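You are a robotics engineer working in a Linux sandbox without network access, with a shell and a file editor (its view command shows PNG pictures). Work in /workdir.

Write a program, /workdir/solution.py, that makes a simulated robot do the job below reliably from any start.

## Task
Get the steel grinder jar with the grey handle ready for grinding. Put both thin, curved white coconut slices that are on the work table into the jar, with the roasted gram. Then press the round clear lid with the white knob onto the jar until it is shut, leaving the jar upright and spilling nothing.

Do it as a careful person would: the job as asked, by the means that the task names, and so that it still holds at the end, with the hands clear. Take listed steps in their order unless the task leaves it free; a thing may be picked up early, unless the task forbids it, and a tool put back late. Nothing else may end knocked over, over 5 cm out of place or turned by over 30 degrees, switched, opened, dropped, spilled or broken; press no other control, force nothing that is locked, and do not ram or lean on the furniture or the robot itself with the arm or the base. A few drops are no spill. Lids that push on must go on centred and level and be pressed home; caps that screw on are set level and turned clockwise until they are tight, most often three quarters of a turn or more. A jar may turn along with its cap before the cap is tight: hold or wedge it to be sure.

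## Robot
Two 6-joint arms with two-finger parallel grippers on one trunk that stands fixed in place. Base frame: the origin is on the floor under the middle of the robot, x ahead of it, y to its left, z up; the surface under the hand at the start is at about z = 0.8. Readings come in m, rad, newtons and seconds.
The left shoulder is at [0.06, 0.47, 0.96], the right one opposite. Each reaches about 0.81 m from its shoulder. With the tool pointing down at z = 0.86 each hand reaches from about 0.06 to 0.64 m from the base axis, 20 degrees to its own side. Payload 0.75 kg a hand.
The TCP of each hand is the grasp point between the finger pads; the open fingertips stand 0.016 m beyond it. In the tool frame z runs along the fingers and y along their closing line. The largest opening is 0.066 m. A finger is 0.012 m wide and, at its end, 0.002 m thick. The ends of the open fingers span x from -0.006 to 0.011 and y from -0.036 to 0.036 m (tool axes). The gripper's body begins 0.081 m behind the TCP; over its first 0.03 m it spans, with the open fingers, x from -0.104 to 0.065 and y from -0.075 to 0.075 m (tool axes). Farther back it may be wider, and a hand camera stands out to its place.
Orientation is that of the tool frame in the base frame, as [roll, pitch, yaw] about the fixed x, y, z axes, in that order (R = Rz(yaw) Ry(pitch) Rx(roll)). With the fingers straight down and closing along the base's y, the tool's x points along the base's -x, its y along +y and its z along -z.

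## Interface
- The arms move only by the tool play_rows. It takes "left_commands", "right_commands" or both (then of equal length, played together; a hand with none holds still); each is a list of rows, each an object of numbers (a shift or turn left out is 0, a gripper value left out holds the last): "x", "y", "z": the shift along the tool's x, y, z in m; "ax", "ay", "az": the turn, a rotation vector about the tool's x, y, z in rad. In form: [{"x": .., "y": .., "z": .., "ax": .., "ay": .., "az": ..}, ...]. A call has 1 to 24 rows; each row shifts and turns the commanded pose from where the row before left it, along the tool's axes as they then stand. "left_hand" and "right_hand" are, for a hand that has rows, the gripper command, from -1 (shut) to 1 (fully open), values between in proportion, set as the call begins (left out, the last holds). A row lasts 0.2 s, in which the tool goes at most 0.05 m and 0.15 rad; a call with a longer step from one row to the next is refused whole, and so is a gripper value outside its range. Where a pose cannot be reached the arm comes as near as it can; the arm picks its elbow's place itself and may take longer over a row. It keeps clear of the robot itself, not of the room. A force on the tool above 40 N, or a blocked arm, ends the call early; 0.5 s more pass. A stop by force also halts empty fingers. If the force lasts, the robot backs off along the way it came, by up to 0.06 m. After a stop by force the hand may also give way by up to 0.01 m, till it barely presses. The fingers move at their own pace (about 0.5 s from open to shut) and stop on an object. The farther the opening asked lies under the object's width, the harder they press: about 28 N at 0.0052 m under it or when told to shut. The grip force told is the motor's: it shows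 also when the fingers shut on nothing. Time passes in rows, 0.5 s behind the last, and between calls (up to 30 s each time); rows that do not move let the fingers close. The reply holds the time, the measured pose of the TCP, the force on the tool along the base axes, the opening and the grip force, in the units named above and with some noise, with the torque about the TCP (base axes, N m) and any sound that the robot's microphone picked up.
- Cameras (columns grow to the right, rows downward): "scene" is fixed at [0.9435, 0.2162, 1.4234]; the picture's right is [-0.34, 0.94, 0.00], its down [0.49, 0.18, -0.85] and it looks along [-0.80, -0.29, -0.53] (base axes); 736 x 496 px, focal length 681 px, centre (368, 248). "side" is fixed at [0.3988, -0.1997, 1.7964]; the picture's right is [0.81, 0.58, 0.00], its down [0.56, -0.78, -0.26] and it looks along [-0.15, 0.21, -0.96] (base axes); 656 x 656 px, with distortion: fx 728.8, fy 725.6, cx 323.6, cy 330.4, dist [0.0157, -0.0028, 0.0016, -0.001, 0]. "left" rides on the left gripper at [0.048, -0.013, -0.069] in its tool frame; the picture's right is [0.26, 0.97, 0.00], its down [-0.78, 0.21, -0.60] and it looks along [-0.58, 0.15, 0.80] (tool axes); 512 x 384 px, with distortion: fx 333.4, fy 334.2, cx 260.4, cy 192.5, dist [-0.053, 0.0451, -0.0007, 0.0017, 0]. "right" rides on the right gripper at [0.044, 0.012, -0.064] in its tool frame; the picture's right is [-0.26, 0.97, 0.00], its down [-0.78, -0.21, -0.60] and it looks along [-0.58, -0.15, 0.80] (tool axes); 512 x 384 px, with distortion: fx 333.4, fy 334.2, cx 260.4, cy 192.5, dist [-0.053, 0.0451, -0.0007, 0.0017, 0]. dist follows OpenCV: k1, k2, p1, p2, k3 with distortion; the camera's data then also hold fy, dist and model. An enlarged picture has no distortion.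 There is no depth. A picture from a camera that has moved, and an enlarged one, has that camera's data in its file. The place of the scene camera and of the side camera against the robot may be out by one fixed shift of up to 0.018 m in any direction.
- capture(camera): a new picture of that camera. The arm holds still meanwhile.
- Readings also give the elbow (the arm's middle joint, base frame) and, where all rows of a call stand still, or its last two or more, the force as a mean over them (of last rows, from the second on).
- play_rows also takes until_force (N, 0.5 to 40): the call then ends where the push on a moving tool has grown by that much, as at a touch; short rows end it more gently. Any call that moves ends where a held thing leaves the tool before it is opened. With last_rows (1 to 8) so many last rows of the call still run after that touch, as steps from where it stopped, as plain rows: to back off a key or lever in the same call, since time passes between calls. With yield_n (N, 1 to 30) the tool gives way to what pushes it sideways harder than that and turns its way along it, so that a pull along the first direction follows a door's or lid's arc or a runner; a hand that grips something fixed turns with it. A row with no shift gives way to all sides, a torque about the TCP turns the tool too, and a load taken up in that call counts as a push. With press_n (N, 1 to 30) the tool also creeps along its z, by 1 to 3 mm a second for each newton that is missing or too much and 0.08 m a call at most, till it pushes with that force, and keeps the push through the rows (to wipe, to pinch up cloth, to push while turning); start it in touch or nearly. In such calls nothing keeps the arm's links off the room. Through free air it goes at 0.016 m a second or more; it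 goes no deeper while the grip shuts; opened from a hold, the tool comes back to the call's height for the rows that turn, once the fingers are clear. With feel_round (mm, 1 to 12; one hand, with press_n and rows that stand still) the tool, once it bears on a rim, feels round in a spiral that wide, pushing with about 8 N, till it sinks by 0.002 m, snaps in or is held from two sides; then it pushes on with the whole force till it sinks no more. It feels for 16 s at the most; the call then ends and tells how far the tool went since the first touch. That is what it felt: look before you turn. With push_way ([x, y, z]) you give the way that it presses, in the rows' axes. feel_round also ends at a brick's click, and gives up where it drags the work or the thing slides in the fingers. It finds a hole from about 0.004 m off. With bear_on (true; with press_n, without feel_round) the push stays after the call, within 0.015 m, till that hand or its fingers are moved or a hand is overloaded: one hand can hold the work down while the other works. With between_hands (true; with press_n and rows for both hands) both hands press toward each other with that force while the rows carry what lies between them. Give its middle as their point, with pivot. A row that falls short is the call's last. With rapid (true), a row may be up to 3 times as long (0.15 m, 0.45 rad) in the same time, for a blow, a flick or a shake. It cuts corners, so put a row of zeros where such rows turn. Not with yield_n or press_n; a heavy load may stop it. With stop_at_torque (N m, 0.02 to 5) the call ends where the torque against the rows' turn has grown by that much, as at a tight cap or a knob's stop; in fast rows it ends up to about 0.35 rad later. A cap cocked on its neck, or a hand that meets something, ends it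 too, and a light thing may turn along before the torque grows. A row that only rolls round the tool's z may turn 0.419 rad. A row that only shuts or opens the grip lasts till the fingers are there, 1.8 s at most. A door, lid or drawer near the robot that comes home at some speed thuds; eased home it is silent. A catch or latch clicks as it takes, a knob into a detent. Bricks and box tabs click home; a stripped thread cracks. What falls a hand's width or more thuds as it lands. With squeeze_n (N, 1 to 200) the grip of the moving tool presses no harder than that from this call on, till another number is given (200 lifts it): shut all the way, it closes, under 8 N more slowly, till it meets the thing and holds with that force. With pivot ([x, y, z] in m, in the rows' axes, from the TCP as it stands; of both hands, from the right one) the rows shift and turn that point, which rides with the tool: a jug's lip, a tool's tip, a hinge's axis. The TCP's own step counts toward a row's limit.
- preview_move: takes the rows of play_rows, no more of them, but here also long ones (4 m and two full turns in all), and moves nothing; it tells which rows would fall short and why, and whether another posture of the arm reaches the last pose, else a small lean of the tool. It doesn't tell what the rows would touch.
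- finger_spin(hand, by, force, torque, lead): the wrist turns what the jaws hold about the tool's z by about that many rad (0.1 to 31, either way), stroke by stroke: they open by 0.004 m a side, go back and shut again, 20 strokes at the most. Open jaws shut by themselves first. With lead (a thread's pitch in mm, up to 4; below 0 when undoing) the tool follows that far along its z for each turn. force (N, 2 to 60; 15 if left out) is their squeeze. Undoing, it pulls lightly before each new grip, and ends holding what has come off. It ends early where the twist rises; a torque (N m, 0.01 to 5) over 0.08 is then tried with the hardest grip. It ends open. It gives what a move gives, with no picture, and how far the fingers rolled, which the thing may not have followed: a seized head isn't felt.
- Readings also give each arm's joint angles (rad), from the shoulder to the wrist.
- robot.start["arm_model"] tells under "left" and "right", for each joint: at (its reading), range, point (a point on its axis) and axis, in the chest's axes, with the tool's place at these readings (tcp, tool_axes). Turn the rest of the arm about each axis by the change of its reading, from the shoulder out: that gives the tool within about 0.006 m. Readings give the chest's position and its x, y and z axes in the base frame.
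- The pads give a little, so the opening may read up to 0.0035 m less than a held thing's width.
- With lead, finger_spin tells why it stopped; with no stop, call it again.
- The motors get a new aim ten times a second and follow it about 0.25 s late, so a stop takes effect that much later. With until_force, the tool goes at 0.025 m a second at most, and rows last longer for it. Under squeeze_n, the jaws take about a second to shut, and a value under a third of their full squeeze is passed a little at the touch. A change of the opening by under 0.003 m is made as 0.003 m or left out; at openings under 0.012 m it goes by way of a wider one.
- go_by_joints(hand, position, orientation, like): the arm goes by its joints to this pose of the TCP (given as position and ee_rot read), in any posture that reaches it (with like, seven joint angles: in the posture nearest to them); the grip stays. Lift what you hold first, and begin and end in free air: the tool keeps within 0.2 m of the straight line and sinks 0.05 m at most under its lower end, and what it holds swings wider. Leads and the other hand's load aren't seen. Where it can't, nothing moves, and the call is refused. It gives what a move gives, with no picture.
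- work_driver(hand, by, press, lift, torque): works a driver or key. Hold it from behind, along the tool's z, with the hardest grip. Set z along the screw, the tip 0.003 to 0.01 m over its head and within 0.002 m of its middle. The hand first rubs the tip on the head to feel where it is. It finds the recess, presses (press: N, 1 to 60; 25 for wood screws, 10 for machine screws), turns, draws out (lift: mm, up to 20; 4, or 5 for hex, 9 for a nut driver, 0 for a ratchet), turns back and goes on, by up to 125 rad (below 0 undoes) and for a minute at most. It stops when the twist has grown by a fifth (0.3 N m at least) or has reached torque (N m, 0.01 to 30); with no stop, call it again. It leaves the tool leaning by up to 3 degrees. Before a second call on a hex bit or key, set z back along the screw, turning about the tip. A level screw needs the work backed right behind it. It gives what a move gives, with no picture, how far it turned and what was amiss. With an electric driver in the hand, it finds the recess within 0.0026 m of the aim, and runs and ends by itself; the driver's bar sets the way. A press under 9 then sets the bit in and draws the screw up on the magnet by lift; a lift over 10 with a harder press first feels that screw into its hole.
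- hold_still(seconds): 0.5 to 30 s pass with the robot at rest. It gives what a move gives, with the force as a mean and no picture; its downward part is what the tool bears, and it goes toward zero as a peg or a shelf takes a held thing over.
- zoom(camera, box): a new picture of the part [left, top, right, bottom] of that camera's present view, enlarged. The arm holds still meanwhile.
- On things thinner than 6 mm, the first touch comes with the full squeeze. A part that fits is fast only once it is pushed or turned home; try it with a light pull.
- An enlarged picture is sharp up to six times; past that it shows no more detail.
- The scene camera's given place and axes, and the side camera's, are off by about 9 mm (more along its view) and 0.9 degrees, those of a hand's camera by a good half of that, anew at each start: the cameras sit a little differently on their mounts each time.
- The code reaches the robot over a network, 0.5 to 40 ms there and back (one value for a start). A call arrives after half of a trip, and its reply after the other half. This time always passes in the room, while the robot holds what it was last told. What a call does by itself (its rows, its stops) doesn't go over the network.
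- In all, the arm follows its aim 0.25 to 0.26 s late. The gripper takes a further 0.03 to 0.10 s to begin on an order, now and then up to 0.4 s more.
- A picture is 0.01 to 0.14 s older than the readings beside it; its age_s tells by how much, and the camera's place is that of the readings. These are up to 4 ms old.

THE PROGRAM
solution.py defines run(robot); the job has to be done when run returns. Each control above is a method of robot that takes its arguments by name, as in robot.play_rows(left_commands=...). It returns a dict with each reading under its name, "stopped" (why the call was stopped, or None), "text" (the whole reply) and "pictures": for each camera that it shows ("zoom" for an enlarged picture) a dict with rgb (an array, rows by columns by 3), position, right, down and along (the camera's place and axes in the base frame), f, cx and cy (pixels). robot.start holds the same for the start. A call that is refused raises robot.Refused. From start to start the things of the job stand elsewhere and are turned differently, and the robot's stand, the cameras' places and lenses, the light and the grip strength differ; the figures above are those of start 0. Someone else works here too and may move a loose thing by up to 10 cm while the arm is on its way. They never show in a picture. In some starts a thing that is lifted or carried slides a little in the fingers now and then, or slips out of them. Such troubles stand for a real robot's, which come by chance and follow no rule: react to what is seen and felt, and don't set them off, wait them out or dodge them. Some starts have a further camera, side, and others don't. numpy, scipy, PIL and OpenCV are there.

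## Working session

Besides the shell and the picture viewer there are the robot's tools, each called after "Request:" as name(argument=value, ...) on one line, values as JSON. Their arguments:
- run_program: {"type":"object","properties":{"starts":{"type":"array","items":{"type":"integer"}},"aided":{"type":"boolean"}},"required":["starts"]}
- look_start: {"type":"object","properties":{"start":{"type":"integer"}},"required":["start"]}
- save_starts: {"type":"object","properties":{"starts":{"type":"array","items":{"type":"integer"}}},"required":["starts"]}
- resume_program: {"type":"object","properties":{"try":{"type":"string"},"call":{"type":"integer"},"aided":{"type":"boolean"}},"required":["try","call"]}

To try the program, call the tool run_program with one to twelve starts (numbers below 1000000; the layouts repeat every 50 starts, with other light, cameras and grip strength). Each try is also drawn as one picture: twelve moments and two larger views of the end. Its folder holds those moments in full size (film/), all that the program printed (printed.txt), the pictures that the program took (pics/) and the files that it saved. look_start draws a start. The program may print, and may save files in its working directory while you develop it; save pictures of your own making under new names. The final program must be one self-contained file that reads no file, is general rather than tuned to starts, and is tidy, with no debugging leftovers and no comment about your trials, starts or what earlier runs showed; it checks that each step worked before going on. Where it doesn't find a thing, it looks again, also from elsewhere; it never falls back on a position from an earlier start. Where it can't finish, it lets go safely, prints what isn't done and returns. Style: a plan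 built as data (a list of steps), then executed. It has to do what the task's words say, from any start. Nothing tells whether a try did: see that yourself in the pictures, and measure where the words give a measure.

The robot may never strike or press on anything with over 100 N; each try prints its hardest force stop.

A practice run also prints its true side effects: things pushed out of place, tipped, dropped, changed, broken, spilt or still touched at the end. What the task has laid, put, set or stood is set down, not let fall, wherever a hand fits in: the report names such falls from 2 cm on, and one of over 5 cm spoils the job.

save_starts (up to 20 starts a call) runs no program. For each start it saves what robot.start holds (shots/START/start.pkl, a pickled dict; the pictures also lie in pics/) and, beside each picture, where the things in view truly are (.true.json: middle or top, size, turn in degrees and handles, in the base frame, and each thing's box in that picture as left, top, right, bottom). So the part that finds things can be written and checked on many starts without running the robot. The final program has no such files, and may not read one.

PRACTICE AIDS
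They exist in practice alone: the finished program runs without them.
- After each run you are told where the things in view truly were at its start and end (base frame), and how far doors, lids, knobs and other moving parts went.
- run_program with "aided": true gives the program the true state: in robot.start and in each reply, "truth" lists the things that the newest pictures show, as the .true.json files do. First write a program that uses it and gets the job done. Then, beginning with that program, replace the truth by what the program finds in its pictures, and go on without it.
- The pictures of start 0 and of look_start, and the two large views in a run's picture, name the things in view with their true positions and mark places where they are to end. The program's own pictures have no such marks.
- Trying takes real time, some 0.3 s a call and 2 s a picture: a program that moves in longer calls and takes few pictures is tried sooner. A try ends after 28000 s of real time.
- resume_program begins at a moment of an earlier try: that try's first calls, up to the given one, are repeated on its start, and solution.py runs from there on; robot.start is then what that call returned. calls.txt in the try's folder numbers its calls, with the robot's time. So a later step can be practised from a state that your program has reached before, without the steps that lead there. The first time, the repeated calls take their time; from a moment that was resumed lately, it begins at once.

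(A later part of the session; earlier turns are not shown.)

View /workdir/dev/a.png

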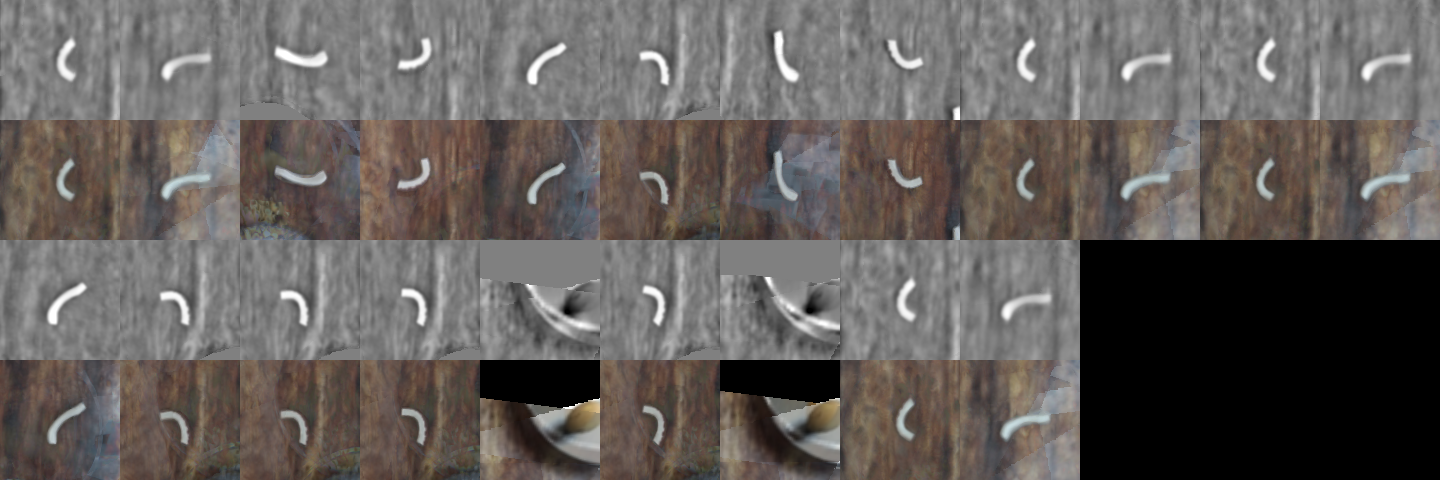

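```bash
cd /workdir && ls dev dev/src runs | head -120 && wc -l dev/src/*
```

```text
dev:
a.png
b.png
ba.py
ba_004_start0.pkl
ba_004_start4.pkl
base.py
build.sh
dbg.py
e2.py
e3.py
e4.py
e5.py
e6.py
e7.py
e8.py
e9.py
fitm.py
kin.py
m_scene0.png
m_scene1.png
m_side.png
mont.py
src
src_v1
survey_part.py
vl.py

dev/src:
1_head.py
2_view.py
3_arm.py
4_calib.py
5_detect.py
6_plan.py
7_job.py

runs:
003_start0
004_start0
004_start4
005_start0
005_start4
006_start0
006_start1
006_start2
006_start3
007_start2
008_start2
009_start2
010_start0
011_start0
012_start0
013_start0
014_start0
015_start0
016_start0
017_start0
018_start0
019_start0
019_start2
020_start0
021_start0
022_start0
023_start0
024_start0
025_start0
026_start0
027_start0
028_start0
  101 dev/src/1_head.py
   79 dev/src/2_view.py
  215 dev/src/3_arm.py
  159 dev/src/4_calib.py
  243 dev/src/5_detect.py
  109 dev/src/6_plan.py
  409 dev/src/7_job.py
 1315 total
```

```bash
cd /workdir && cat dev/src/1_head.py dev/src/2_view.py dev/src/3_arm.py
```

```text
"""Puts two coconut slices into a grinder jar and presses the jar's lid shut.

The arms' readings are some millimetres and degrees off, so the program first calibrates both
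arms against the grain of the table, as their hand cameras see it. Everything after that is
measured and planned in the table's frame. Poses are 4 x 4 matrices; units are m, rad and N.
"""
from dataclasses import dataclass
from itertools import product

import cv2
import numpy as np
from scipy import ndimage
from scipy.optimize import least_squares
from scipy.spatial import cKDTree
from scipy.spatial.transform import Rotation

TABLE = 0.8
WORK_AREA = (0.14, -0.48, 0.68, 0.48)       # least x, least y, greatest x, greatest y
UP = np.array([0.0, 0.0, 1.0])

# The hand, in its tool frame.
OPEN = 0.066
FINGERTIP = np.array([0.003, 0.0, 0.016])
FINGER_SECTIONS = ((0.016, -0.002, 0.008, 0.002), (-0.015, -0.011, 0.013, 0.014),
                   (-0.045, -0.020, 0.018, 0.032), (-0.065, -0.026, 0.020, 0.034))  # z, x, x, thickness
CAMERA = np.array([0.046, 0.0, -0.067])
WRIST = np.array([0.0, 0.0, -0.2])
WRIST_REACH = 0.585
ROW_TIME = 0.2
FULL_SQUEEZE = 200
CRUISE = 1.19       # the wrist's height at which the hand and its load pass over everything
DEAD_BAND = np.array([0.003, 0.032, 0.008, 0.003, 0.009, 0.003])    # of each joint's friction


class Trouble(Exception):
    """A step did not work; the text says why."""


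# ---------------------------------------------------------------------------------- geometry

def frame(rotation=np.eye(3), position=(0.0, 0.0, 0.0)):
    pose = np.eye(4)
    pose[:3, :3], pose[:3, 3] = rotation, position
    return pose


def turn(vector):
    return cv2.Rodrigues(np.array(vector, float))[0]


def turn_of(rotation):
    return Rotation.from_matrix(rotation).as_rotvec()


def place(pose, points):
    return np.asarray(points) @ pose[:3, :3].T + pose[:3, 3]


def nudge(change, about):
    """The motion that turns by change[3:] about a point and shifts by change[:3]."""
    rotation = turn(change[3:])
    return frame(rotation, about - rotation @ about + change[:3])


def gap(pose, other):
    """The shift and the turn that lead from one pose to another."""
    return np.r_[other[:3, 3] - pose[:3, 3], turn_of(other[:3, :3] @ pose[:3, :3].T)]


def shifted(pose, shift):
    return frame(position=shift) @ pose


def direction(angle):
    return np.stack([np.cos(angle), np.sin(angle), np.zeros_like(angle)], -1)


def tilt_of(pose):
    return float(np.arccos(min(pose[2, 2], 1.0)))


def apart(point, other):
    """The distance between two points as seen from above."""
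    return float(np.hypot(point[0] - other[0], point[1] - other[1]))


def hand_pose(position, heading, pitch=0.0, roll=0.0, point=(0.0, 0.0, 0.0)):
    """The tool pose with its `point` at `position`, the fingers down and the camera facing `heading`.

    A positive pitch swings the fingers toward the heading, about their closing line; a roll
    swings them sideways.
    """
    rotation = turn(UP * heading) @ turn([roll, 0.0, 0.0]) @ turn([0.0, np.pi - pitch, 0.0])
    return frame(rotation, np.asarray(position) - rotation @ point)


def finger_corners(side, opening):
    return np.array([(x, side * (opening / 2 + y), z) for z, back, front, thickness in FINGER_SECTIONS
                     for x in (back, front) for y in (0.0, thickness)])


# ---------------------------------------------------------------------------------- pictures

@dataclass
class Grid:
    """A level raster over the table; its columns run along x and its rows along y."""
    box: tuple
    step: float

    @classmethod
    def around(cls, centre, half, step):
        return cls((centre[0] - half, centre[1] - half, centre[0] + half, centre[1] + half), step)

    @property
    def size(self):
        return tuple(round((self.box[i + 2] - self.box[i]) / self.step) + 1 for i in (0, 1))

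    def xy(self, cells):
        return np.asarray(cells, float) * self.step + self.box[:2]

    def points(self):
        return self.xy(np.stack(np.meshgrid(*map(np.arange, self.size)), -1))


class View:
    """A hand camera's picture without distortion, and the camera's pose."""

    def __init__(self, picture, opening):
        self.lens = np.array([[picture["f"], 0, picture["cx"]],
                              [0, picture.get("fy", picture["f"]), picture["cy"]], [0, 0, 1.0]])
        height, width = picture["rgb"].shape[:2]
        bend = np.array(picture.get("dist", np.zeros(5)), float)
        maps = cv2.initUndistortRectifyMap(self.lens, bend, None, self.lens, (width, height), cv2.CV_32F)
        self.rgb = cv2.remap(picture["rgb"], *maps, cv2.INTER_CUBIC, borderMode=cv2.BORDER_REPLICATE)
        self.rgb = self.rgb.astype(np.float32)
        self.clear = np.zeros((height, width), np.uint8)
        self.clear[2:-2, 2:-2] = 1
        axes = np.array([picture["right"], picture["down"], picture["along"]]).T
        self.pose = frame(turn(turn_of(axes)), picture["position"])
        self.opening = opening
        self.joints = None
        self.hand = None

    def pixels(self, points):
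        local = (np.asarray(points) - self.pose[:3, 3]) @ self.pose[:3, :3]
        return local[..., :2] / np.maximum(local[..., 2:], 0.005) * self.lens.diagonal()[:2] + self.lens[:2, 2]

    def rays(self, pixels):
        """The rays through these pixels, in the camera's axes."""
        return np.c_[(pixels - self.lens[:2, 2]) / self.lens.diagonal()[:2], np.ones(len(pixels))]

    def without(self, points, margin=0.012):
        """The mask of clear pixels, less the outline of a convex body and a margin (rad) round it."""
        hull = cv2.convexHull(self.pixels(points).round().astype(np.int32))
        mask = cv2.fillConvexPoly(self.clear.copy(), hull, 0)
        return cv2.polylines(mask, [hull], True, 0, 2 * round(margin * self.lens[0, 0]) + 1)

    def mask_fingers(self):
        for side in (-1, 1):
            self.clear = self.without(place(self.hand, finger_corners(side, self.opening)))

    def from_above(self, grid, height, clear=None, slant=1.1):
        """The picture as it falls on a level plane, and where that is seen at under `slant` from above."""
        corner = np.r_[grid.box[:2], height] - self.pose[:3, 3]
        warp = self.lens @ self.pose[:3, :3].T @ np.c_[np.eye(3)[:, :2] * grid.step, corner]
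        blur = 0.4 * grid.step * self.lens[0, 0] / (self.pose[2, 3] - height)
        rgb = cv2.GaussianBlur(self.rgb, (0, 0), blur) if blur > 0.6 else self.rgb
        rgb = cv2.warpPerspective(rgb, warp, grid.size, flags=cv2.INTER_LINEAR | cv2.WARP_INVERSE_MAP)
        seen = cv2.warpPerspective(self.clear if clear is None else clear, warp, grid.size,
                                   flags=cv2.INTER_NEAREST | cv2.WARP_INVERSE_MAP)
        offset = np.linalg.norm(grid.points() - self.pose[:2, 3], axis=-1)
        return rgb, (seen > 0) & (offset < np.tan(slant) * (self.pose[2, 3] - height))


def masked_blur(image, seen, sigma):
    weight = seen.astype(np.float32)
    return (cv2.GaussianBlur(image * weight, (0, 0), sigma)
            / np.maximum(cv2.GaussianBlur(weight, (0, 0), sigma), 1e-3))


# -------------------------------------------------------------------------------------- arms

class Arm:
    """One arm: its model, the errors of its readings, and its moves in the table's frame."""

    # How far each error may be off: joint zeros, joint sag, the arm's foot, the camera's mount.
    ERROR_SPREAD = np.repeat([0.04, 0.03, 0.006, 0.008, 0.0005, 0.01], [6, 6, 3, 3, 3, 3])
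    MOVING = [0, 1, 3, 4, 5, 6]

    def __init__(self, robot, name):
        self.robot, self.name = robot, name
        model = robot.start["arm_model"][name]
        chest = frame(np.array(robot.start["chest axes"]).T, robot.start["chest position"])
        self.rest, self.limits, points, axes = (np.array(model[key])[self.MOVING]
                                                for key in ("at", "range", "point", "axis"))
        self.points, self.axes = place(chest, points), axes @ chest[:3, :3].T
        self.axes /= np.linalg.norm(self.axes, axis=1, keepdims=True)
        self.tool = chest @ frame(turn(turn_of(np.array(model["tool_axes"]).T)), model["tcp"])
        self.shoulder = self.points[1]
        self.side = np.sign(self.shoulder[1])
        self.errors = np.zeros(len(self.ERROR_SPREAD))
        self.touch_up = np.eye(4)       # what the newest picture adds to the model
        self.slack = np.zeros(6)        # where each joint stands in its dead band, from -1 to 1
        self.lead = np.zeros(6)         # of the command over the joints, when the hand was last free
        self.joints = self.rest
        self.load = None                # the thing in the fingers
        self.snapped = False            # whether a snap was heard since this was last cleared
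        self.note(robot.start)
        self.command = self.read_pose
        self.finder = View(robot.start["pictures"][name], OPEN)     # serves to aim enlarged pictures
        self.told_mount = self.mount = np.linalg.inv(self.read_pose) @ self.finder.pose

    def chain(self, joints):
        """The tool's pose as it would be read at these joint angles, and its Jacobian."""
        moved, axes, points = np.eye(4), [], []
        for axis, point, angle in zip(self.axes, self.points, joints - self.rest):
            axes.append(moved[:3, :3] @ axis)
            points.append(place(moved, point))
            moved = moved @ nudge(np.r_[0.0, 0.0, 0.0, axis * angle], point)
        pose = moved @ self.tool
        return pose, np.c_[np.cross(axes, pose[:3, 3] - points), axes].T

    def modelled(self, joints, errors):
        """Where the tool truly is at these joint readings, given the arm's errors."""
        load = -self.chain(joints)[1][2]
        bent = self.chain(joints + errors[:6] + errors[6:12] * load)[0]
        return nudge(errors[12:18], self.shoulder) @ bent

    def camera_mount(self, errors):
        return nudge(errors[18:], FINGERTIP) @ self.mount

    def true_pose(self, joints):
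        return self.touch_up @ self.modelled(joints, self.errors)

    def solve(self, pose, pose_at, joints):
        """The joint angles near `joints` at which pose_at gives this pose."""
        for _ in range(40):
            miss = gap(pose_at(joints), pose)
            if np.abs(miss).max() < 1e-5:
                break
            step = np.linalg.lstsq(self.chain(joints)[1], miss, rcond=1e-3)[0]
            joints = joints + step * min(1.0, 0.5 / np.abs(step[:5]).max())
        return joints

    def read_joints(self, pose, near):
        return self.solve(pose, lambda joints: self.chain(joints)[0], near)

    def wrist(self, pose):
        """The wrist's place at this tool pose, from the shoulder."""
        return place(pose, WRIST) - self.shoulder

    def twist(self, pose):
        """Roughly the last joint's angle at this pose."""
        return np.angle((pose[1, 1] - 1j * pose[0, 1]) / (self.wrist(pose)[:2] @ [1, 1j]))

    def raised(self, pose, height):
        """The pose so much higher, and drawn toward the shoulder if it would be out of reach."""
        wrist = self.wrist(pose) + UP * height
        share = np.sqrt(max((WRIST_REACH - 0.002) ** 2 - wrist[2] ** 2, 0.0)) / np.linalg.norm(wrist[:2])
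        return shifted(pose, np.r_[wrist[:2] * min(share - 1, 0.0), height])

    def way_up(self, pose):
        """Poses that lead from this one up to cruising height."""
        return [self.raised(pose, height) for height in np.linspace(0, max(CRUISE - place(pose, WRIST)[2], 0), 7)]

    def joints_for(self, pose):
        """The joint readings that put the tool truly at this pose, or None if it is out of reach."""
        wrist = self.wrist(pose)
        if np.linalg.norm(wrist) > WRIST_REACH + 0.005 or np.linalg.norm(wrist[:2]) < 0.15:
            return None
        seed = np.array([np.arctan2(wrist[1], wrist[0]) * self.axes[0, 2], 0.2, 1.3, 0.0, 1.5, 0.0])
        joints = self.solve(pose, self.true_pose, seed)
        joints[5] = (joints[5] + np.pi) % (2 * np.pi) - np.pi
        within = (joints > self.limits[:, 0] + 0.1).all() and (joints < self.limits[:, 1] - 0.1).all()
        exact = np.abs(gap(self.true_pose(joints), pose)).max() < 1e-3
        return joints if within and exact and joints[4] > 0.3 else None

    @property
    def pose(self):
        return self.true_pose(self.joints)

    def note(self, reply):
        """Takes over the readings of a reply."""
        self.read_pose = frame(Rotation.from_euler("xyz", reply[self.name + "_ee_rot"]).as_matrix(),
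                               reply[self.name + "_position"])
        self.joints = self.read_joints(self.read_pose, np.array(reply[self.name + "_joint angles"])[self.MOVING])
        self.opening = reply[self.name + "_gripper_width"]
        self.squeeze = reply[self.name + "_finger_force"]
        self.force = np.array(reply[self.name + "_wrist_force"])
        self.snapped |= any("heard" in line and "snap" in line for line in reply["text"].splitlines())

    def play(self, poses, **options):
        """Leads the commanded pose through these poses, a row for each."""
        for first in range(0, len(poses), 24):
            rows = []
            for pose in poses[first:first + 24]:
                step = gap(np.eye(4), np.linalg.inv(self.command) @ pose)
                rows.append(dict(zip(("x", "y", "z", "ax", "ay", "az"), step.tolist())))
                self.command = pose
            reply = self.robot.play_rows(**{self.name + "_commands": rows}, **options)
            self.note(reply)
            if reply["stopped"]:
                self.command, self.slack = self.read_pose, np.zeros(6)
                raise Trouble(f"the {self.name} arm was {reply['stopped']}")

    def drive(self, joints, pace):
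        """Goes toward these joint readings with the wrist on a straight line, `pace` m a row at most.

        A joint that has to turn back is first led through its dead band.
        """
        before, aimed = self.joints, self.read_joints(self.command, self.joints)
        way = joints - before
        take_up = np.where(np.abs(way) > 0.0008, np.sign(way) - self.slack, 0.0) * DEAD_BAND / 2
        start, end = self.command, self.chain(aimed + way + take_up)[0]
        roll = (way + take_up)[5] * np.sign(self.axes[5] @ self.tool[:3, 2])
        swing = turn_of(end[:3, :3] @ turn(-UP * roll) @ start[:3, :3].T)
        wrists = place(start, WRIST), place(end, WRIST)
        angle = np.linalg.norm(swing) + abs(roll)
        length = np.linalg.norm(wrists[1] - wrists[0]) + np.linalg.norm(swing) * abs(WRIST[2])
        count = int(1.6 * max(length / pace, angle / min(0.14, 5 * pace))) + 1
        poses = []
        for share in (1 - np.cos(np.pi * np.arange(1, count + 1) / count)) / 2:
            rotation = turn(swing * share) @ start[:3, :3] @ turn(UP * roll * share)
            poses.append(frame(rotation, wrists[0] + share * (wrists[1] - wrists[0]) - rotation @ WRIST))
        self.play(poses + [end])
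        moved = self.joints - before
        self.slack = np.where(np.abs(moved) > 0.003, np.sign(moved),
                              np.clip(self.slack + 2 * (way + take_up - moved) / DEAD_BAND, -1, 1))

    def move(self, pose, pace=0.045, within=None):
        """Goes to a true pose; with `within`, corrects until it is that near."""
        joints = self.joints_for(pose)
        if joints is None:
            raise Trouble(f"the {self.name} arm cannot reach {pose[:3, 3].round(3)}")
        for _ in range(6):
            self.drive(joints, pace)
            miss = gap(self.pose, pose)
            if within is None or max(np.linalg.norm(miss[:3]), 0.1 * np.linalg.norm(miss[3:])) < within:
                break

    def lower(self, pose, step=0.003):
        """Goes straight down toward a pose until it is there or blocked; tells how much is left."""
        self.lead = self.read_joints(self.command, self.joints) - self.joints - self.slack * DEAD_BAND / 3
        stalls = 0
        while (left := self.pose[2, 3] - pose[2, 3]) > 0.0005 and stalls < 3:
            self.move(shifted(pose, UP * max(left - max(step, left - 4 * step), 0.0)), 0.012)
            stalls = stalls + 1 if left - (self.pose[2, 3] - pose[2, 3]) < 0.0004 else 0
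        return left

    def ease(self):
        """Takes off nearly all of the push that has built up since the hand began to lower."""
        aimed = self.read_joints(self.command, self.joints)
        self.play([self.chain(joints)[0] for joints in np.linspace(aimed, self.joints + self.lead, 4)[1:]])
        self.slack = np.zeros(6)

    def rise(self):
        """Goes up to cruising height."""
        if place(self.pose, WRIST)[2] < CRUISE - 0.01:
            way = self.way_up(self.pose)
            self.move(way[2], 0.015)
            self.move(way[-1], 0.025)

    def travel(self, pose):
        """Goes at cruising height to the top of the way down to a pose."""
        self.rise()
        self.move(self.way_up(pose)[-1], 0.045 if self.load is None else 0.03)

    def park(self):
        self.travel(hand_pose([0.26, self.side * 0.5, 1.08], 0.0))

    def wait(self, seconds, **options):
        self.play([self.command] * round(seconds / ROW_TIME), **options)

    def grip(self, opening, squeeze=FULL_SQUEEZE):
        self.wait(1.0, squeeze_n=squeeze, **{self.name + "_hand": 2 * opening / OPEN - 1})

    def capture(self, points=None):
        """A picture from the hand's camera, placed by the arm's model; enlarged round `points`, if given."""
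        if points is None:
            picture = self.robot.capture(camera=self.name)["pictures"][self.name]
        else:
            self.finder.pose = self.pose @ self.camera_mount(self.errors)
            pixels, size = self.finder.pixels(points), np.array(self.finder.clear.shape[::-1])
            corners = np.r_[np.clip(pixels.min(0), 0, size - 80), np.clip(pixels.max(0), 80, size)]
            picture = self.robot.zoom(camera=self.name, box=corners.round().astype(int).tolist())["pictures"]["zoom"]
        view = View(picture, self.opening)
        view.joints = self.read_joints(view.pose @ np.linalg.inv(self.told_mount), self.joints)
        self.locate(view)
        return view

    def locate(self, view):
        view.hand = self.modelled(view.joints, self.errors)
        view.pose = view.hand @ self.camera_mount(self.errors)
```

```bash
cd /workdir && cat dev/src/4_calib.py dev/src/5_detect.py
```

```text
# ------------------------------------------------------------------------------- calibration

def find_mount(arm, views):
    """Shifts the camera's mount so that the open fingertips lie where the pictures show them."""
    grey = cv2.resize(np.mean([view.rgb.mean(-1) for view in views], 0), None, fx=4, fy=4)
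    dark, light = np.percentile(grey, 10), np.percentile(grey[:len(grey) // 2], 30)
    mask = cv2.morphologyEx((grey < 0.55 * dark + 0.45 * light).astype(np.uint8), cv2.MORPH_OPEN, np.ones((5, 5)))
    labels, count = ndimage.label(mask)
    fingers = np.argsort(np.bincount(labels.ravel())[1:])[-2:] + 1
    if count < 2:
        raise Trouble(f"the {arm.name} camera does not show its fingers")
    blobs = [(np.argwhere(labels == label)[:, ::-1] + 0.5) / 4 - 0.5 for label in fingers]
    blobs.sort(key=lambda blob: blob[:, 0].mean())
    rays, corners = [], []
    for side, blob in zip((-1, 1), blobs):
        tip = blob[np.argmax(blob @ [-side * 0.6, -0.8])]
        ray = arm.mount[:3, :3] @ views[0].rays(tip[None])[0]
        rays.append(np.cross(np.eye(3), ray / np.linalg.norm(ray)))
        corners.append(rays[-1] @ [FINGER_SECTIONS[0][2], side * views[0].opening / 2, FINGERTIP[2]])
    position = np.linalg.lstsq(np.vstack(rays), np.concatenate(corners), rcond=None)[0]
    if np.linalg.norm(position - arm.told_mount[:3, 3]) > 0.03:
        raise Trouble(f"the {arm.name} camera does not show its fingertips")
    arm.mount = frame(arm.mount[:3, :3], position)


@dataclass
class Grain:
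    """The marks in the table's grain that one picture shows."""
    rays: np.ndarray
    looks: np.ndarray

    @classmethod
    def of(cls, view):
        grid = Grid.around(view.pose[:2, 3] + 0.6 * view.pose[:2, 2] * (view.pose[2, 3] - TABLE),
                           min(0.35, 1.3 * (view.pose[2, 3] - TABLE)), 0.001)
        rgb, seen = view.from_above(grid, TABLE)
        grey = rgb.mean(-1)
        level = masked_blur(grey, seen, 10)
        detail = np.clip(128 + 250 * seen * (grey - level) / (level + 10), 0, 255).astype(np.uint8)
        sift = cv2.SIFT_create(2000, contrastThreshold=0.02)
        marks = sift.detect(detail, cv2.erode(seen.astype(np.uint8), np.ones((9, 9))))
        marks = list({mark.pt: mark for mark in marks}.values())
        if not marks:
            return cls(np.zeros((0, 3)), np.zeros((0, 128), np.float32))
        for mark in marks:
            mark.angle = 0.0
        marks, looks = sift.compute(detail, marks)
        spots = grid.xy([np.array(mark.pt) - 0.25 for mark in marks])
        return cls(view.rays(view.pixels(np.c_[spots, np.full(len(spots), TABLE)])), looks)


def on_table(camera, rays):
    """Where rays meet the table, and how that changes with a shift and a turn of the camera."""
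    rays = rays @ camera[:3, :3].T
    reach = rays * ((TABLE - camera[2, 3]) / rays[:, 2:])
    slide = np.eye(3)[:2] - (rays[:, :2] / rays[:, 2:])[:, :, None] * UP
    swing = np.cross(np.eye(3), reach[:, None, :]).transpose(0, 2, 1)
    return camera[:2, 3] + reach[:, :2], np.concatenate([slide, slide @ swing], 2)


def match_grain(spots, looks, other_spots, other_looks, radius):
    """The index pairs of marks that look alike and lie within `radius` of each other."""
    if min(len(spots), len(other_spots)) < 12:
        return np.zeros((2, 0), int)
    near = cKDTree(spots).sparse_distance_matrix(cKDTree(other_spots), radius, output_type="ndarray")
    likeness = np.zeros((len(spots), len(other_spots)), np.float32)
    likeness[near["i"], near["j"]] = (looks @ other_looks.T)[near["i"], near["j"]] / 512 ** 2
    first = np.flatnonzero(likeness.max(1) > 0.85)
    second = likeness[first].argmax(1)
    if len(first) < 12:
        return np.zeros((2, 0), int)
    agree = cv2.findHomography(spots[first] * 1000, other_spots[second] * 1000, cv2.RANSAC, 1.5)[1].ravel() > 0
    return np.array([first, second])[:, agree & (agree.sum() >= 20)]


class TableMap:
    """The table's grain, by which the arms are calibrated and later pictures are placed."""

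    WOBBLE = np.repeat([0.001, 0.0015], 3)      # of a single picture about the arm's model
    NOISE = 0.0006

    def __init__(self, shots):
        """Fits the errors of the arms so that all `shots`, (arm, view) each, agree on the grain."""
        grains = [Grain.of(view) for _, view in shots]
        spots = [on_table(view.pose, grain.rays)[0] for (_, view), grain in zip(shots, grains)]
        links = []
        for i in range(len(shots)):
            for j in range(i):
                pairs = match_grain(spots[i], grains[i].looks, spots[j], grains[j].looks, 0.08)
                pairs = pairs[:, ::pairs.shape[1] // 80 + 1]
                if pairs.size:
                    links.append(((i, grains[i].rays[pairs[0]]), (j, grains[j].rays[pairs[1]])))
        self.links = len(links)
        self.adjust(shots, links)
        self.spots = np.vstack([on_table(view.pose, grain.rays)[0] for (_, view), grain in zip(shots, grains)])
        self.looks = np.vstack([grain.looks for grain in grains])

    def adjust(self, shots, links):
        arms = list(dict.fromkeys(arm for arm, _ in shots))
        each = len(Arm.ERROR_SPREAD)
        spread = np.r_[np.tile(Arm.ERROR_SPREAD, len(arms)), np.tile(self.WOBBLE, len(shots))]
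        values = np.zeros(len(spread))
        for tolerance in (100, 30, 10, 4, 2, 2, 2, None):
            slopes = []
            for index, (arm, view) in enumerate(shots):
                own = each * arms.index(arm) + np.arange(each)
                wobble = each * len(arms) + 6 * index + np.arange(6)
                arm.errors = values[own]
                arm.locate(view)
                slope = np.zeros((6, len(values)))
                for column, errors in zip(own, arm.errors + 1e-5 * np.eye(each)):
                    slope[:, column] = gap(view.pose, arm.modelled(view.joints, errors) @ arm.camera_mount(errors)) / 1e-5
                slope[:, wobble] = np.eye(6)
                slopes.append(slope)
                self.shift(view, values[wobble])
            if tolerance is None:
                break
            normal, pull = np.diag(spread ** -2), -values / spread ** 2
            self.misses = []
            for (i, rays), (j, other_rays) in links:
                here, by_here = on_table(shots[i][1].pose, rays)
                there, by_there = on_table(shots[j][1].pose, other_rays)
                miss = (here - there) / self.NOISE
                self.misses.append(np.median(np.linalg.norm(miss, axis=1)))
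                weight = np.repeat(1 / (1 + (miss ** 2).sum(1) / tolerance ** 2), 2)
                local = np.concatenate([by_here, -by_there], 2).reshape(-1, 12) / self.NOISE
                both = np.vstack([slopes[i], slopes[j]])
                normal += both.T @ (local.T * weight @ local) @ both
                pull -= both.T @ (local.T @ (weight * miss.ravel()))
            values = values + np.linalg.solve(normal, pull)
        self.values = values

    @staticmethod
    def shift(view, change):
        motion = nudge(change, view.pose[:3, 3].copy())
        view.pose, view.hand = motion @ view.pose, motion @ view.hand

    def settle(self, view):
        """Moves a new picture the little that makes it fit the grain; tells whether it could."""
        grain = Grain.of(view)
        spots = on_table(view.pose, grain.rays)[0]
        if len(spots) < 12:
            return False
        near = np.flatnonzero(cKDTree(spots).query(self.spots, distance_upper_bound=0.01)[0] < 0.01)
        first, second = match_grain(spots, grain.looks, self.spots[near], self.looks[near], 0.01)
        self.matched = len(first)
        if not len(first):
            return False
        noise = self.NOISE * max(1.0, np.sqrt(len(first) / 80))

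        def misses(change):
            camera = nudge(change, view.pose[:3, 3]) @ view.pose
            miss = on_table(camera, grain.rays[first])[0] - self.spots[near[second]]
            return np.r_[miss.ravel() / noise, change / (1.5 * self.WOBBLE)]

        self.shift(view, least_squares(misses, np.zeros(6), x_scale=self.WOBBLE).x)
        return True


# ---------------------------------------------------------------------------- finding things

def whiteness(rgb):
    return np.log(rgb[..., 1] + rgb[..., 2] + 20)


def blueness(rgb):
    return np.log((rgb[..., 2] + 12) / (rgb[..., 0] + 12))


@dataclass(frozen=True)
class Band:
    """A level ring on a round thing that stands out from what lies on both sides of it."""
    radius: float
    height: float       # over the thing's foot
    width: float
    shade: object       # what it has more of than its surroundings
    contrast: float     # the least that counts


JAR_RIM = Band(0.0565, 0.1022, 0.004, blueness, 0.08)
LID_RING = Band(0.0541, 0.0087, 0.0096, whiteness, 0.12)


def search_band(views, band, grid, foot=TABLE):
    """The best place on the grid for a band's middle, and the share of its edges that show there."""
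    pad = int((band.radius + band.width) / grid.step) + 2
    wide = Grid(tuple(np.add(grid.box, np.array([-1, -1, 1, 1]) * pad * grid.step)), grid.step)
    votes = np.zeros((3,) + wide.size[::-1], np.float32)
    for view in views:
        rgb, seen = view.from_above(wide, foot + band.height)
        shade = cv2.GaussianBlur(band.shade(rgb), (0, 0), 0.7)
        slope = np.array(np.gradient(shade)[::-1])
        votes[:2] += seen * slope / (np.hypot(*slope) + band.contrast / 5)
        votes[2] += seen
    offsets = np.stack(np.meshgrid(*[np.arange(-pad, pad + 1) * grid.step] * 2))
    radii = np.hypot(*offsets) + 1e-9
    inner, outer = (np.exp(-((radii - band.radius - side * band.width / 2) / grid.step) ** 2) for side in (-1, 1))
    total = (inner + outer).sum()
    agree = sum(cv2.filter2D(votes[axis], -1, (inner - outer) * offsets[axis] / radii / total) for axis in (0, 1))
    shown = cv2.filter2D(votes[2], -1, (inner + outer) / total)
    score = (agree / np.maximum(shown + 0.1, min(0.5 * len(views), 1.5)))[pad:-pad, pad:-pad]
    best = np.unravel_index(score.argmax(), score.shape)
    return grid.xy(best[::-1]), float(score[best])


def trace_band(view, band, pose, span):
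    """The rays to the middle line of a band, looked for within `span` of where `pose` puts it."""
    step = 0.0002
    half = round(band.width / 2 / step)
    flank = min(half, 10)
    reach = round(span / step) + half + flank
    outward = direction(np.linspace(0, 2 * np.pi, 180, endpoint=False))
    radii = band.radius + step * np.arange(-reach, reach + 1)
    pixels = view.pixels(place(pose, outward[:, None] * radii[:, None] + UP * band.height)).astype(np.float32)
    shade = band.shade(cv2.remap(cv2.GaussianBlur(view.rgb, (0, 0), 0.7), pixels, None, cv2.INTER_LINEAR))
    clear = cv2.remap(view.clear, pixels, None, cv2.INTER_NEAREST).all(1)
    shade = ndimage.uniform_filter1d(shade, 3, 0, mode="wrap")
    rise = ndimage.correlate1d(shade, np.r_[-np.ones(flank), 0, np.ones(flank)] / flank, 1)
    up, down = rise[:, flank:-flank - 2 * half], -rise[:, flank + 2 * half:-flank]
    best = np.sqrt(np.maximum(up, 0) * np.maximum(down, 0)).argmax(1)
    rows = np.arange(len(best))
    good = clear & (np.minimum(up, down)[rows, best] > band.contrast) & (best > 0) & (best < up.shape[1] - 1)
    return view.rays(pixels[rows, best + half + flank][good]) @ view.pose[:3, :3].T


def off_circle(eye, rays, pose, radius, height):
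    """How far outside a circle of a thing the rays pass."""
    eye, rays = place(np.linalg.inv(pose), eye), rays @ pose[:3, :3]
    return np.linalg.norm(eye[:2] + rays[:, :2] * (height - eye[2]) / rays[:, 2:], axis=1) - radius


def fit_band(views, band, pose, free=2, spans=(0.005, 0.002)):
    """The pose of a band's thing, refined from `pose`; None if it isn't there.

    Of x, y, z and the two tilts, the first `free` may change.
    """
    scale = np.array([0.001, 0.001, 0.001, 0.02, 0.02])[:free]
    for span in spans:
        traces = [(view.pose[:3, 3], trace_band(view, band, pose, span)) for view in views]
        if sum(len(rays) for _, rays in traces) < 45:
            return None

        def moved(change):
            return nudge(np.r_[change, np.zeros(6 - free)], pose[:3, 3]) @ pose

        def misses(change):
            return np.concatenate([off_circle(eye, rays, moved(change), band.radius, band.height)
                                   for eye, rays in traces] + [0.00002 * change / scale])

        fit = least_squares(misses, np.zeros(free), loss="cauchy", f_scale=0.0004, x_scale=scale)
        pose = moved(fit.x)
    return pose if (np.abs(fit.fun[:-free]) < 0.0008).sum() >= 45 else None


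def find_standing(views, band, grid, foot=TABLE, free=2):
    centre, score = search_band(views, band, grid, foot)
    return fit_band(views, band, frame(position=[*centre, foot]), free) if score > 0.2 else None


def cylinder(*sections):
    """Corner points round the z axis, from (radius, height) pairs."""
    outward = direction(np.linspace(0, 2 * np.pi, 24, endpoint=False))
    return np.vstack([outward * radius + UP * height for radius, height in sections])


def box(xs, ys, zs):
    return np.array([(x, y, z) for x in xs for y in ys for z in zs])


GRAM = TABLE + 0.054        # the top of the gram in the jar
SEAT = 0.0995               # of the lid's foot over the jar's, before it is pressed home
JAR_BODY = cylinder((0.066, 0.0), (0.066, 0.014), (0.059, 0.104))
JAR_HANDLE = box((0.05, 0.124), (-0.014, 0.014), (0.0, 0.113))
LID_BODY = cylinder((0.06, 0.0), (0.06, 0.01), (0.016, 0.047))


def find_jar(views, grid):
    """The pose of the jar's foot, with x toward its handle, or None."""
    jar = find_standing(views, JAR_RIM, grid)
    if jar is None:
        return None
    angles = np.radians(np.arange(0, 360, 2))
    top = direction(angles)[:, None] * np.linspace(0.066, 0.1, 12)[:, None] + jar[:3, 3] + UP * 0.111
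    pale, count = np.zeros(len(angles)), np.zeros(len(angles))
    for view in views:
        pixels = view.pixels(top).astype(np.float32)
        clear = cv2.remap(view.clear, pixels, None, cv2.INTER_NEAREST)
        rgb = cv2.remap(view.rgb, pixels, None, cv2.INTER_LINEAR)
        table = view.rgb[view.clear > 0]
        grey = np.minimum(blueness(rgb) - np.median(blueness(table)), whiteness(rgb) - np.median(whiteness(table)))
        pale += (np.clip(grey, -0.1, 0.2) * clear).mean(1)
        count += clear.mean(1)
    pale = ndimage.gaussian_filter1d(pale / (count + 0.2), 2, mode="wrap")
    return frame(turn(UP * angles[pale.argmax()]), jar[:3, 3])


def paleness(views, grid, height, hidden=()):
    """How much paler than its surroundings each place is; views with glare on it count less."""
    total, weights = np.zeros((2,) + grid.size[::-1])
    for view in views:
        clear = view.clear
        for body in hidden:
            clear = clear & view.without(body, 0.006)
        rgb, seen = view.from_above(grid, height, clear)
        if seen.any():
            shade = cv2.GaussianBlur(whiteness(rgb), (0, 0), 0.0008 / grid.step)
            shade = np.where(seen, shade, masked_blur(shade, seen, 0.008 / grid.step))
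            coarse = cv2.resize(shade, None, fx=grid.step / 0.003, fy=grid.step / 0.003, interpolation=cv2.INTER_AREA)
            around = cv2.resize(ndimage.median_filter(coarse, 13), grid.size)
            weight = seen * np.exp(-3 * (around - np.median(around[seen])).clip(-0.5, 1.5))
            total, weights = total + weight * (shade - around), weights + weight
    return total / np.maximum(weights, 1e-6)


@dataclass
class Slice:
    """A coconut slice on the table, as an arc."""
    centre: np.ndarray
    radius: float
    facing: float       # the angle from the arc's centre to its middle
    length: float
    width: float
    paleness: float

    @classmethod
    def through(cls, spots, pale):
        """The arc that fits these spots best."""
        mean = spots.mean(0)
        along, across = np.linalg.svd(spots - mean, full_matrices=False)[2]
        bend = np.polyfit((spots - mean) @ along, (spots - mean) @ across, 2)[0]

        def misses(centre):
            radii = np.linalg.norm(spots - centre, axis=1)
            return radii - radii.mean()

        centre = least_squares(misses, mean + 0.03 * np.sign(bend) * across, x_scale=0.01, max_nfev=30).x
        arms = (spots - centre) @ [1, 1j]
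        facing, radius = np.angle(arms.mean()), np.abs(arms).mean()
        angles = np.angle(arms * np.exp(-1j * facing))
        return cls(centre, radius, facing, np.sqrt(12) * radius * angles.std(), np.sqrt(12) * np.abs(arms).std(), pale)

    def at(self, way):
        """The point so far along the arc from its middle, and the arc's heading there."""
        angle = self.facing + way / self.radius
        return np.r_[self.centre, TABLE] + self.radius * direction(angle), angle + np.pi / 2

    @property
    def middle(self):
        return self.at(0.0)[0]


def blobs(mask, grid, least, most):
    """The connected parts of a mask whose area lies between these limits."""
    count, labels, stats, _ = cv2.connectedComponentsWithStats(
        cv2.morphologyEx(mask.astype(np.uint8), cv2.MORPH_OPEN, np.ones((3, 3))))
    return [np.nonzero(labels == label) for label in range(1, count)
            if least < stats[label, cv2.CC_STAT_AREA] * grid.step ** 2 < most]


def find_slices(views, grid, hidden):
    """The pale, thin, curved things on the table, the palest first."""
    pale = paleness(views, grid, TABLE + 0.004, hidden)
    found = []
    for level in (0.35, 0.25, 0.5, 0.18):
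        for blob in blobs(pale > level, grid, 200e-6, 750e-6):
            arc = Slice.through(grid.xy(np.transpose(blob[::-1])), float(np.median(pale[blob])))
            solid = len(blob[0]) * grid.step ** 2 > 0.75 * arc.length * arc.width
            shaped = 0.012 < arc.radius < 0.058 and 0.038 < arc.length < 0.068 and 0.0045 < arc.width < 0.012
            if solid and shaped and arc.paleness > 0.33 and all(apart(arc.middle, old.middle) > 0.008 for old in found):
                found.append(arc)
    return sorted(found, key=lambda arc: -arc.paleness)


def shows_slice(view, arc):
    """Whether a picture from close by still shows something pale where a slice was."""
    pixels = view.pixels([arc.at(way)[0] + UP * 0.004 for way in np.linspace(-0.018, 0.018, 19)]).astype(np.float32)
    clear = cv2.remap(view.clear, pixels[None], None, cv2.INTER_NEAREST)[0] > 0
    shade = whiteness(cv2.remap(view.rgb, pixels[None], None, cv2.INTER_LINEAR))[0]
    table = np.percentile(whiteness(view.rgb[view.clear > 0]), 30)
    return not clear.any() or np.percentile(shade[clear], 25) > table + 0.25


def slices_in_jar(view, jar):
    """How many slices lie on the gram, and the spots that they cover, in the jar's frame."""
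    grid = Grid.around(jar[:2, 3], 0.056, 0.0005)
    rgb, seen = view.from_above(grid, GRAM + 0.004)
    offsets = grid.points() - jar[:2, 3]
    radii = np.linalg.norm(offsets, axis=-1)
    seen &= (radii < 0.048) & (radii > 0.009)
    shade = cv2.GaussianBlur(blueness(rgb) + 0.3 * whiteness(rgb), (0, 0), 1.5)
    slope = least_squares(lambda plane: (shade - offsets @ plane[:2] - plane[2])[seen][::7], np.zeros(3), loss="soft_l1",
                          f_scale=0.05).x
    shade = np.where(seen, shade - offsets @ slope[:2] - slope[2], 0).astype(np.float32)
    bars = np.zeros_like(shade)
    for angle in np.linspace(0, np.pi, 12, endpoint=False):
        end = np.round(14 * direction(angle)[:2]).astype(int)
        bar = cv2.line(np.zeros((33, 33), np.uint8), (16 - end).tolist(), (16 + end).tolist(), 1, 3)
        bars = np.maximum(bars, cv2.morphologyEx(shade, cv2.MORPH_OPEN, bar))
    parts = blobs(bars > 0.17, grid, 100e-6, 1.0)
    count = sum(1 + (len(part[0]) * grid.step ** 2 > 560e-6) for part in parts)
    spots = np.vstack([np.zeros((0, 2))] + [grid.xy(np.transpose(part[::-1])[::10]) for part in parts])
    return count, place(np.linalg.inv(jar), np.c_[spots, np.full(len(spots), GRAM)])
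```

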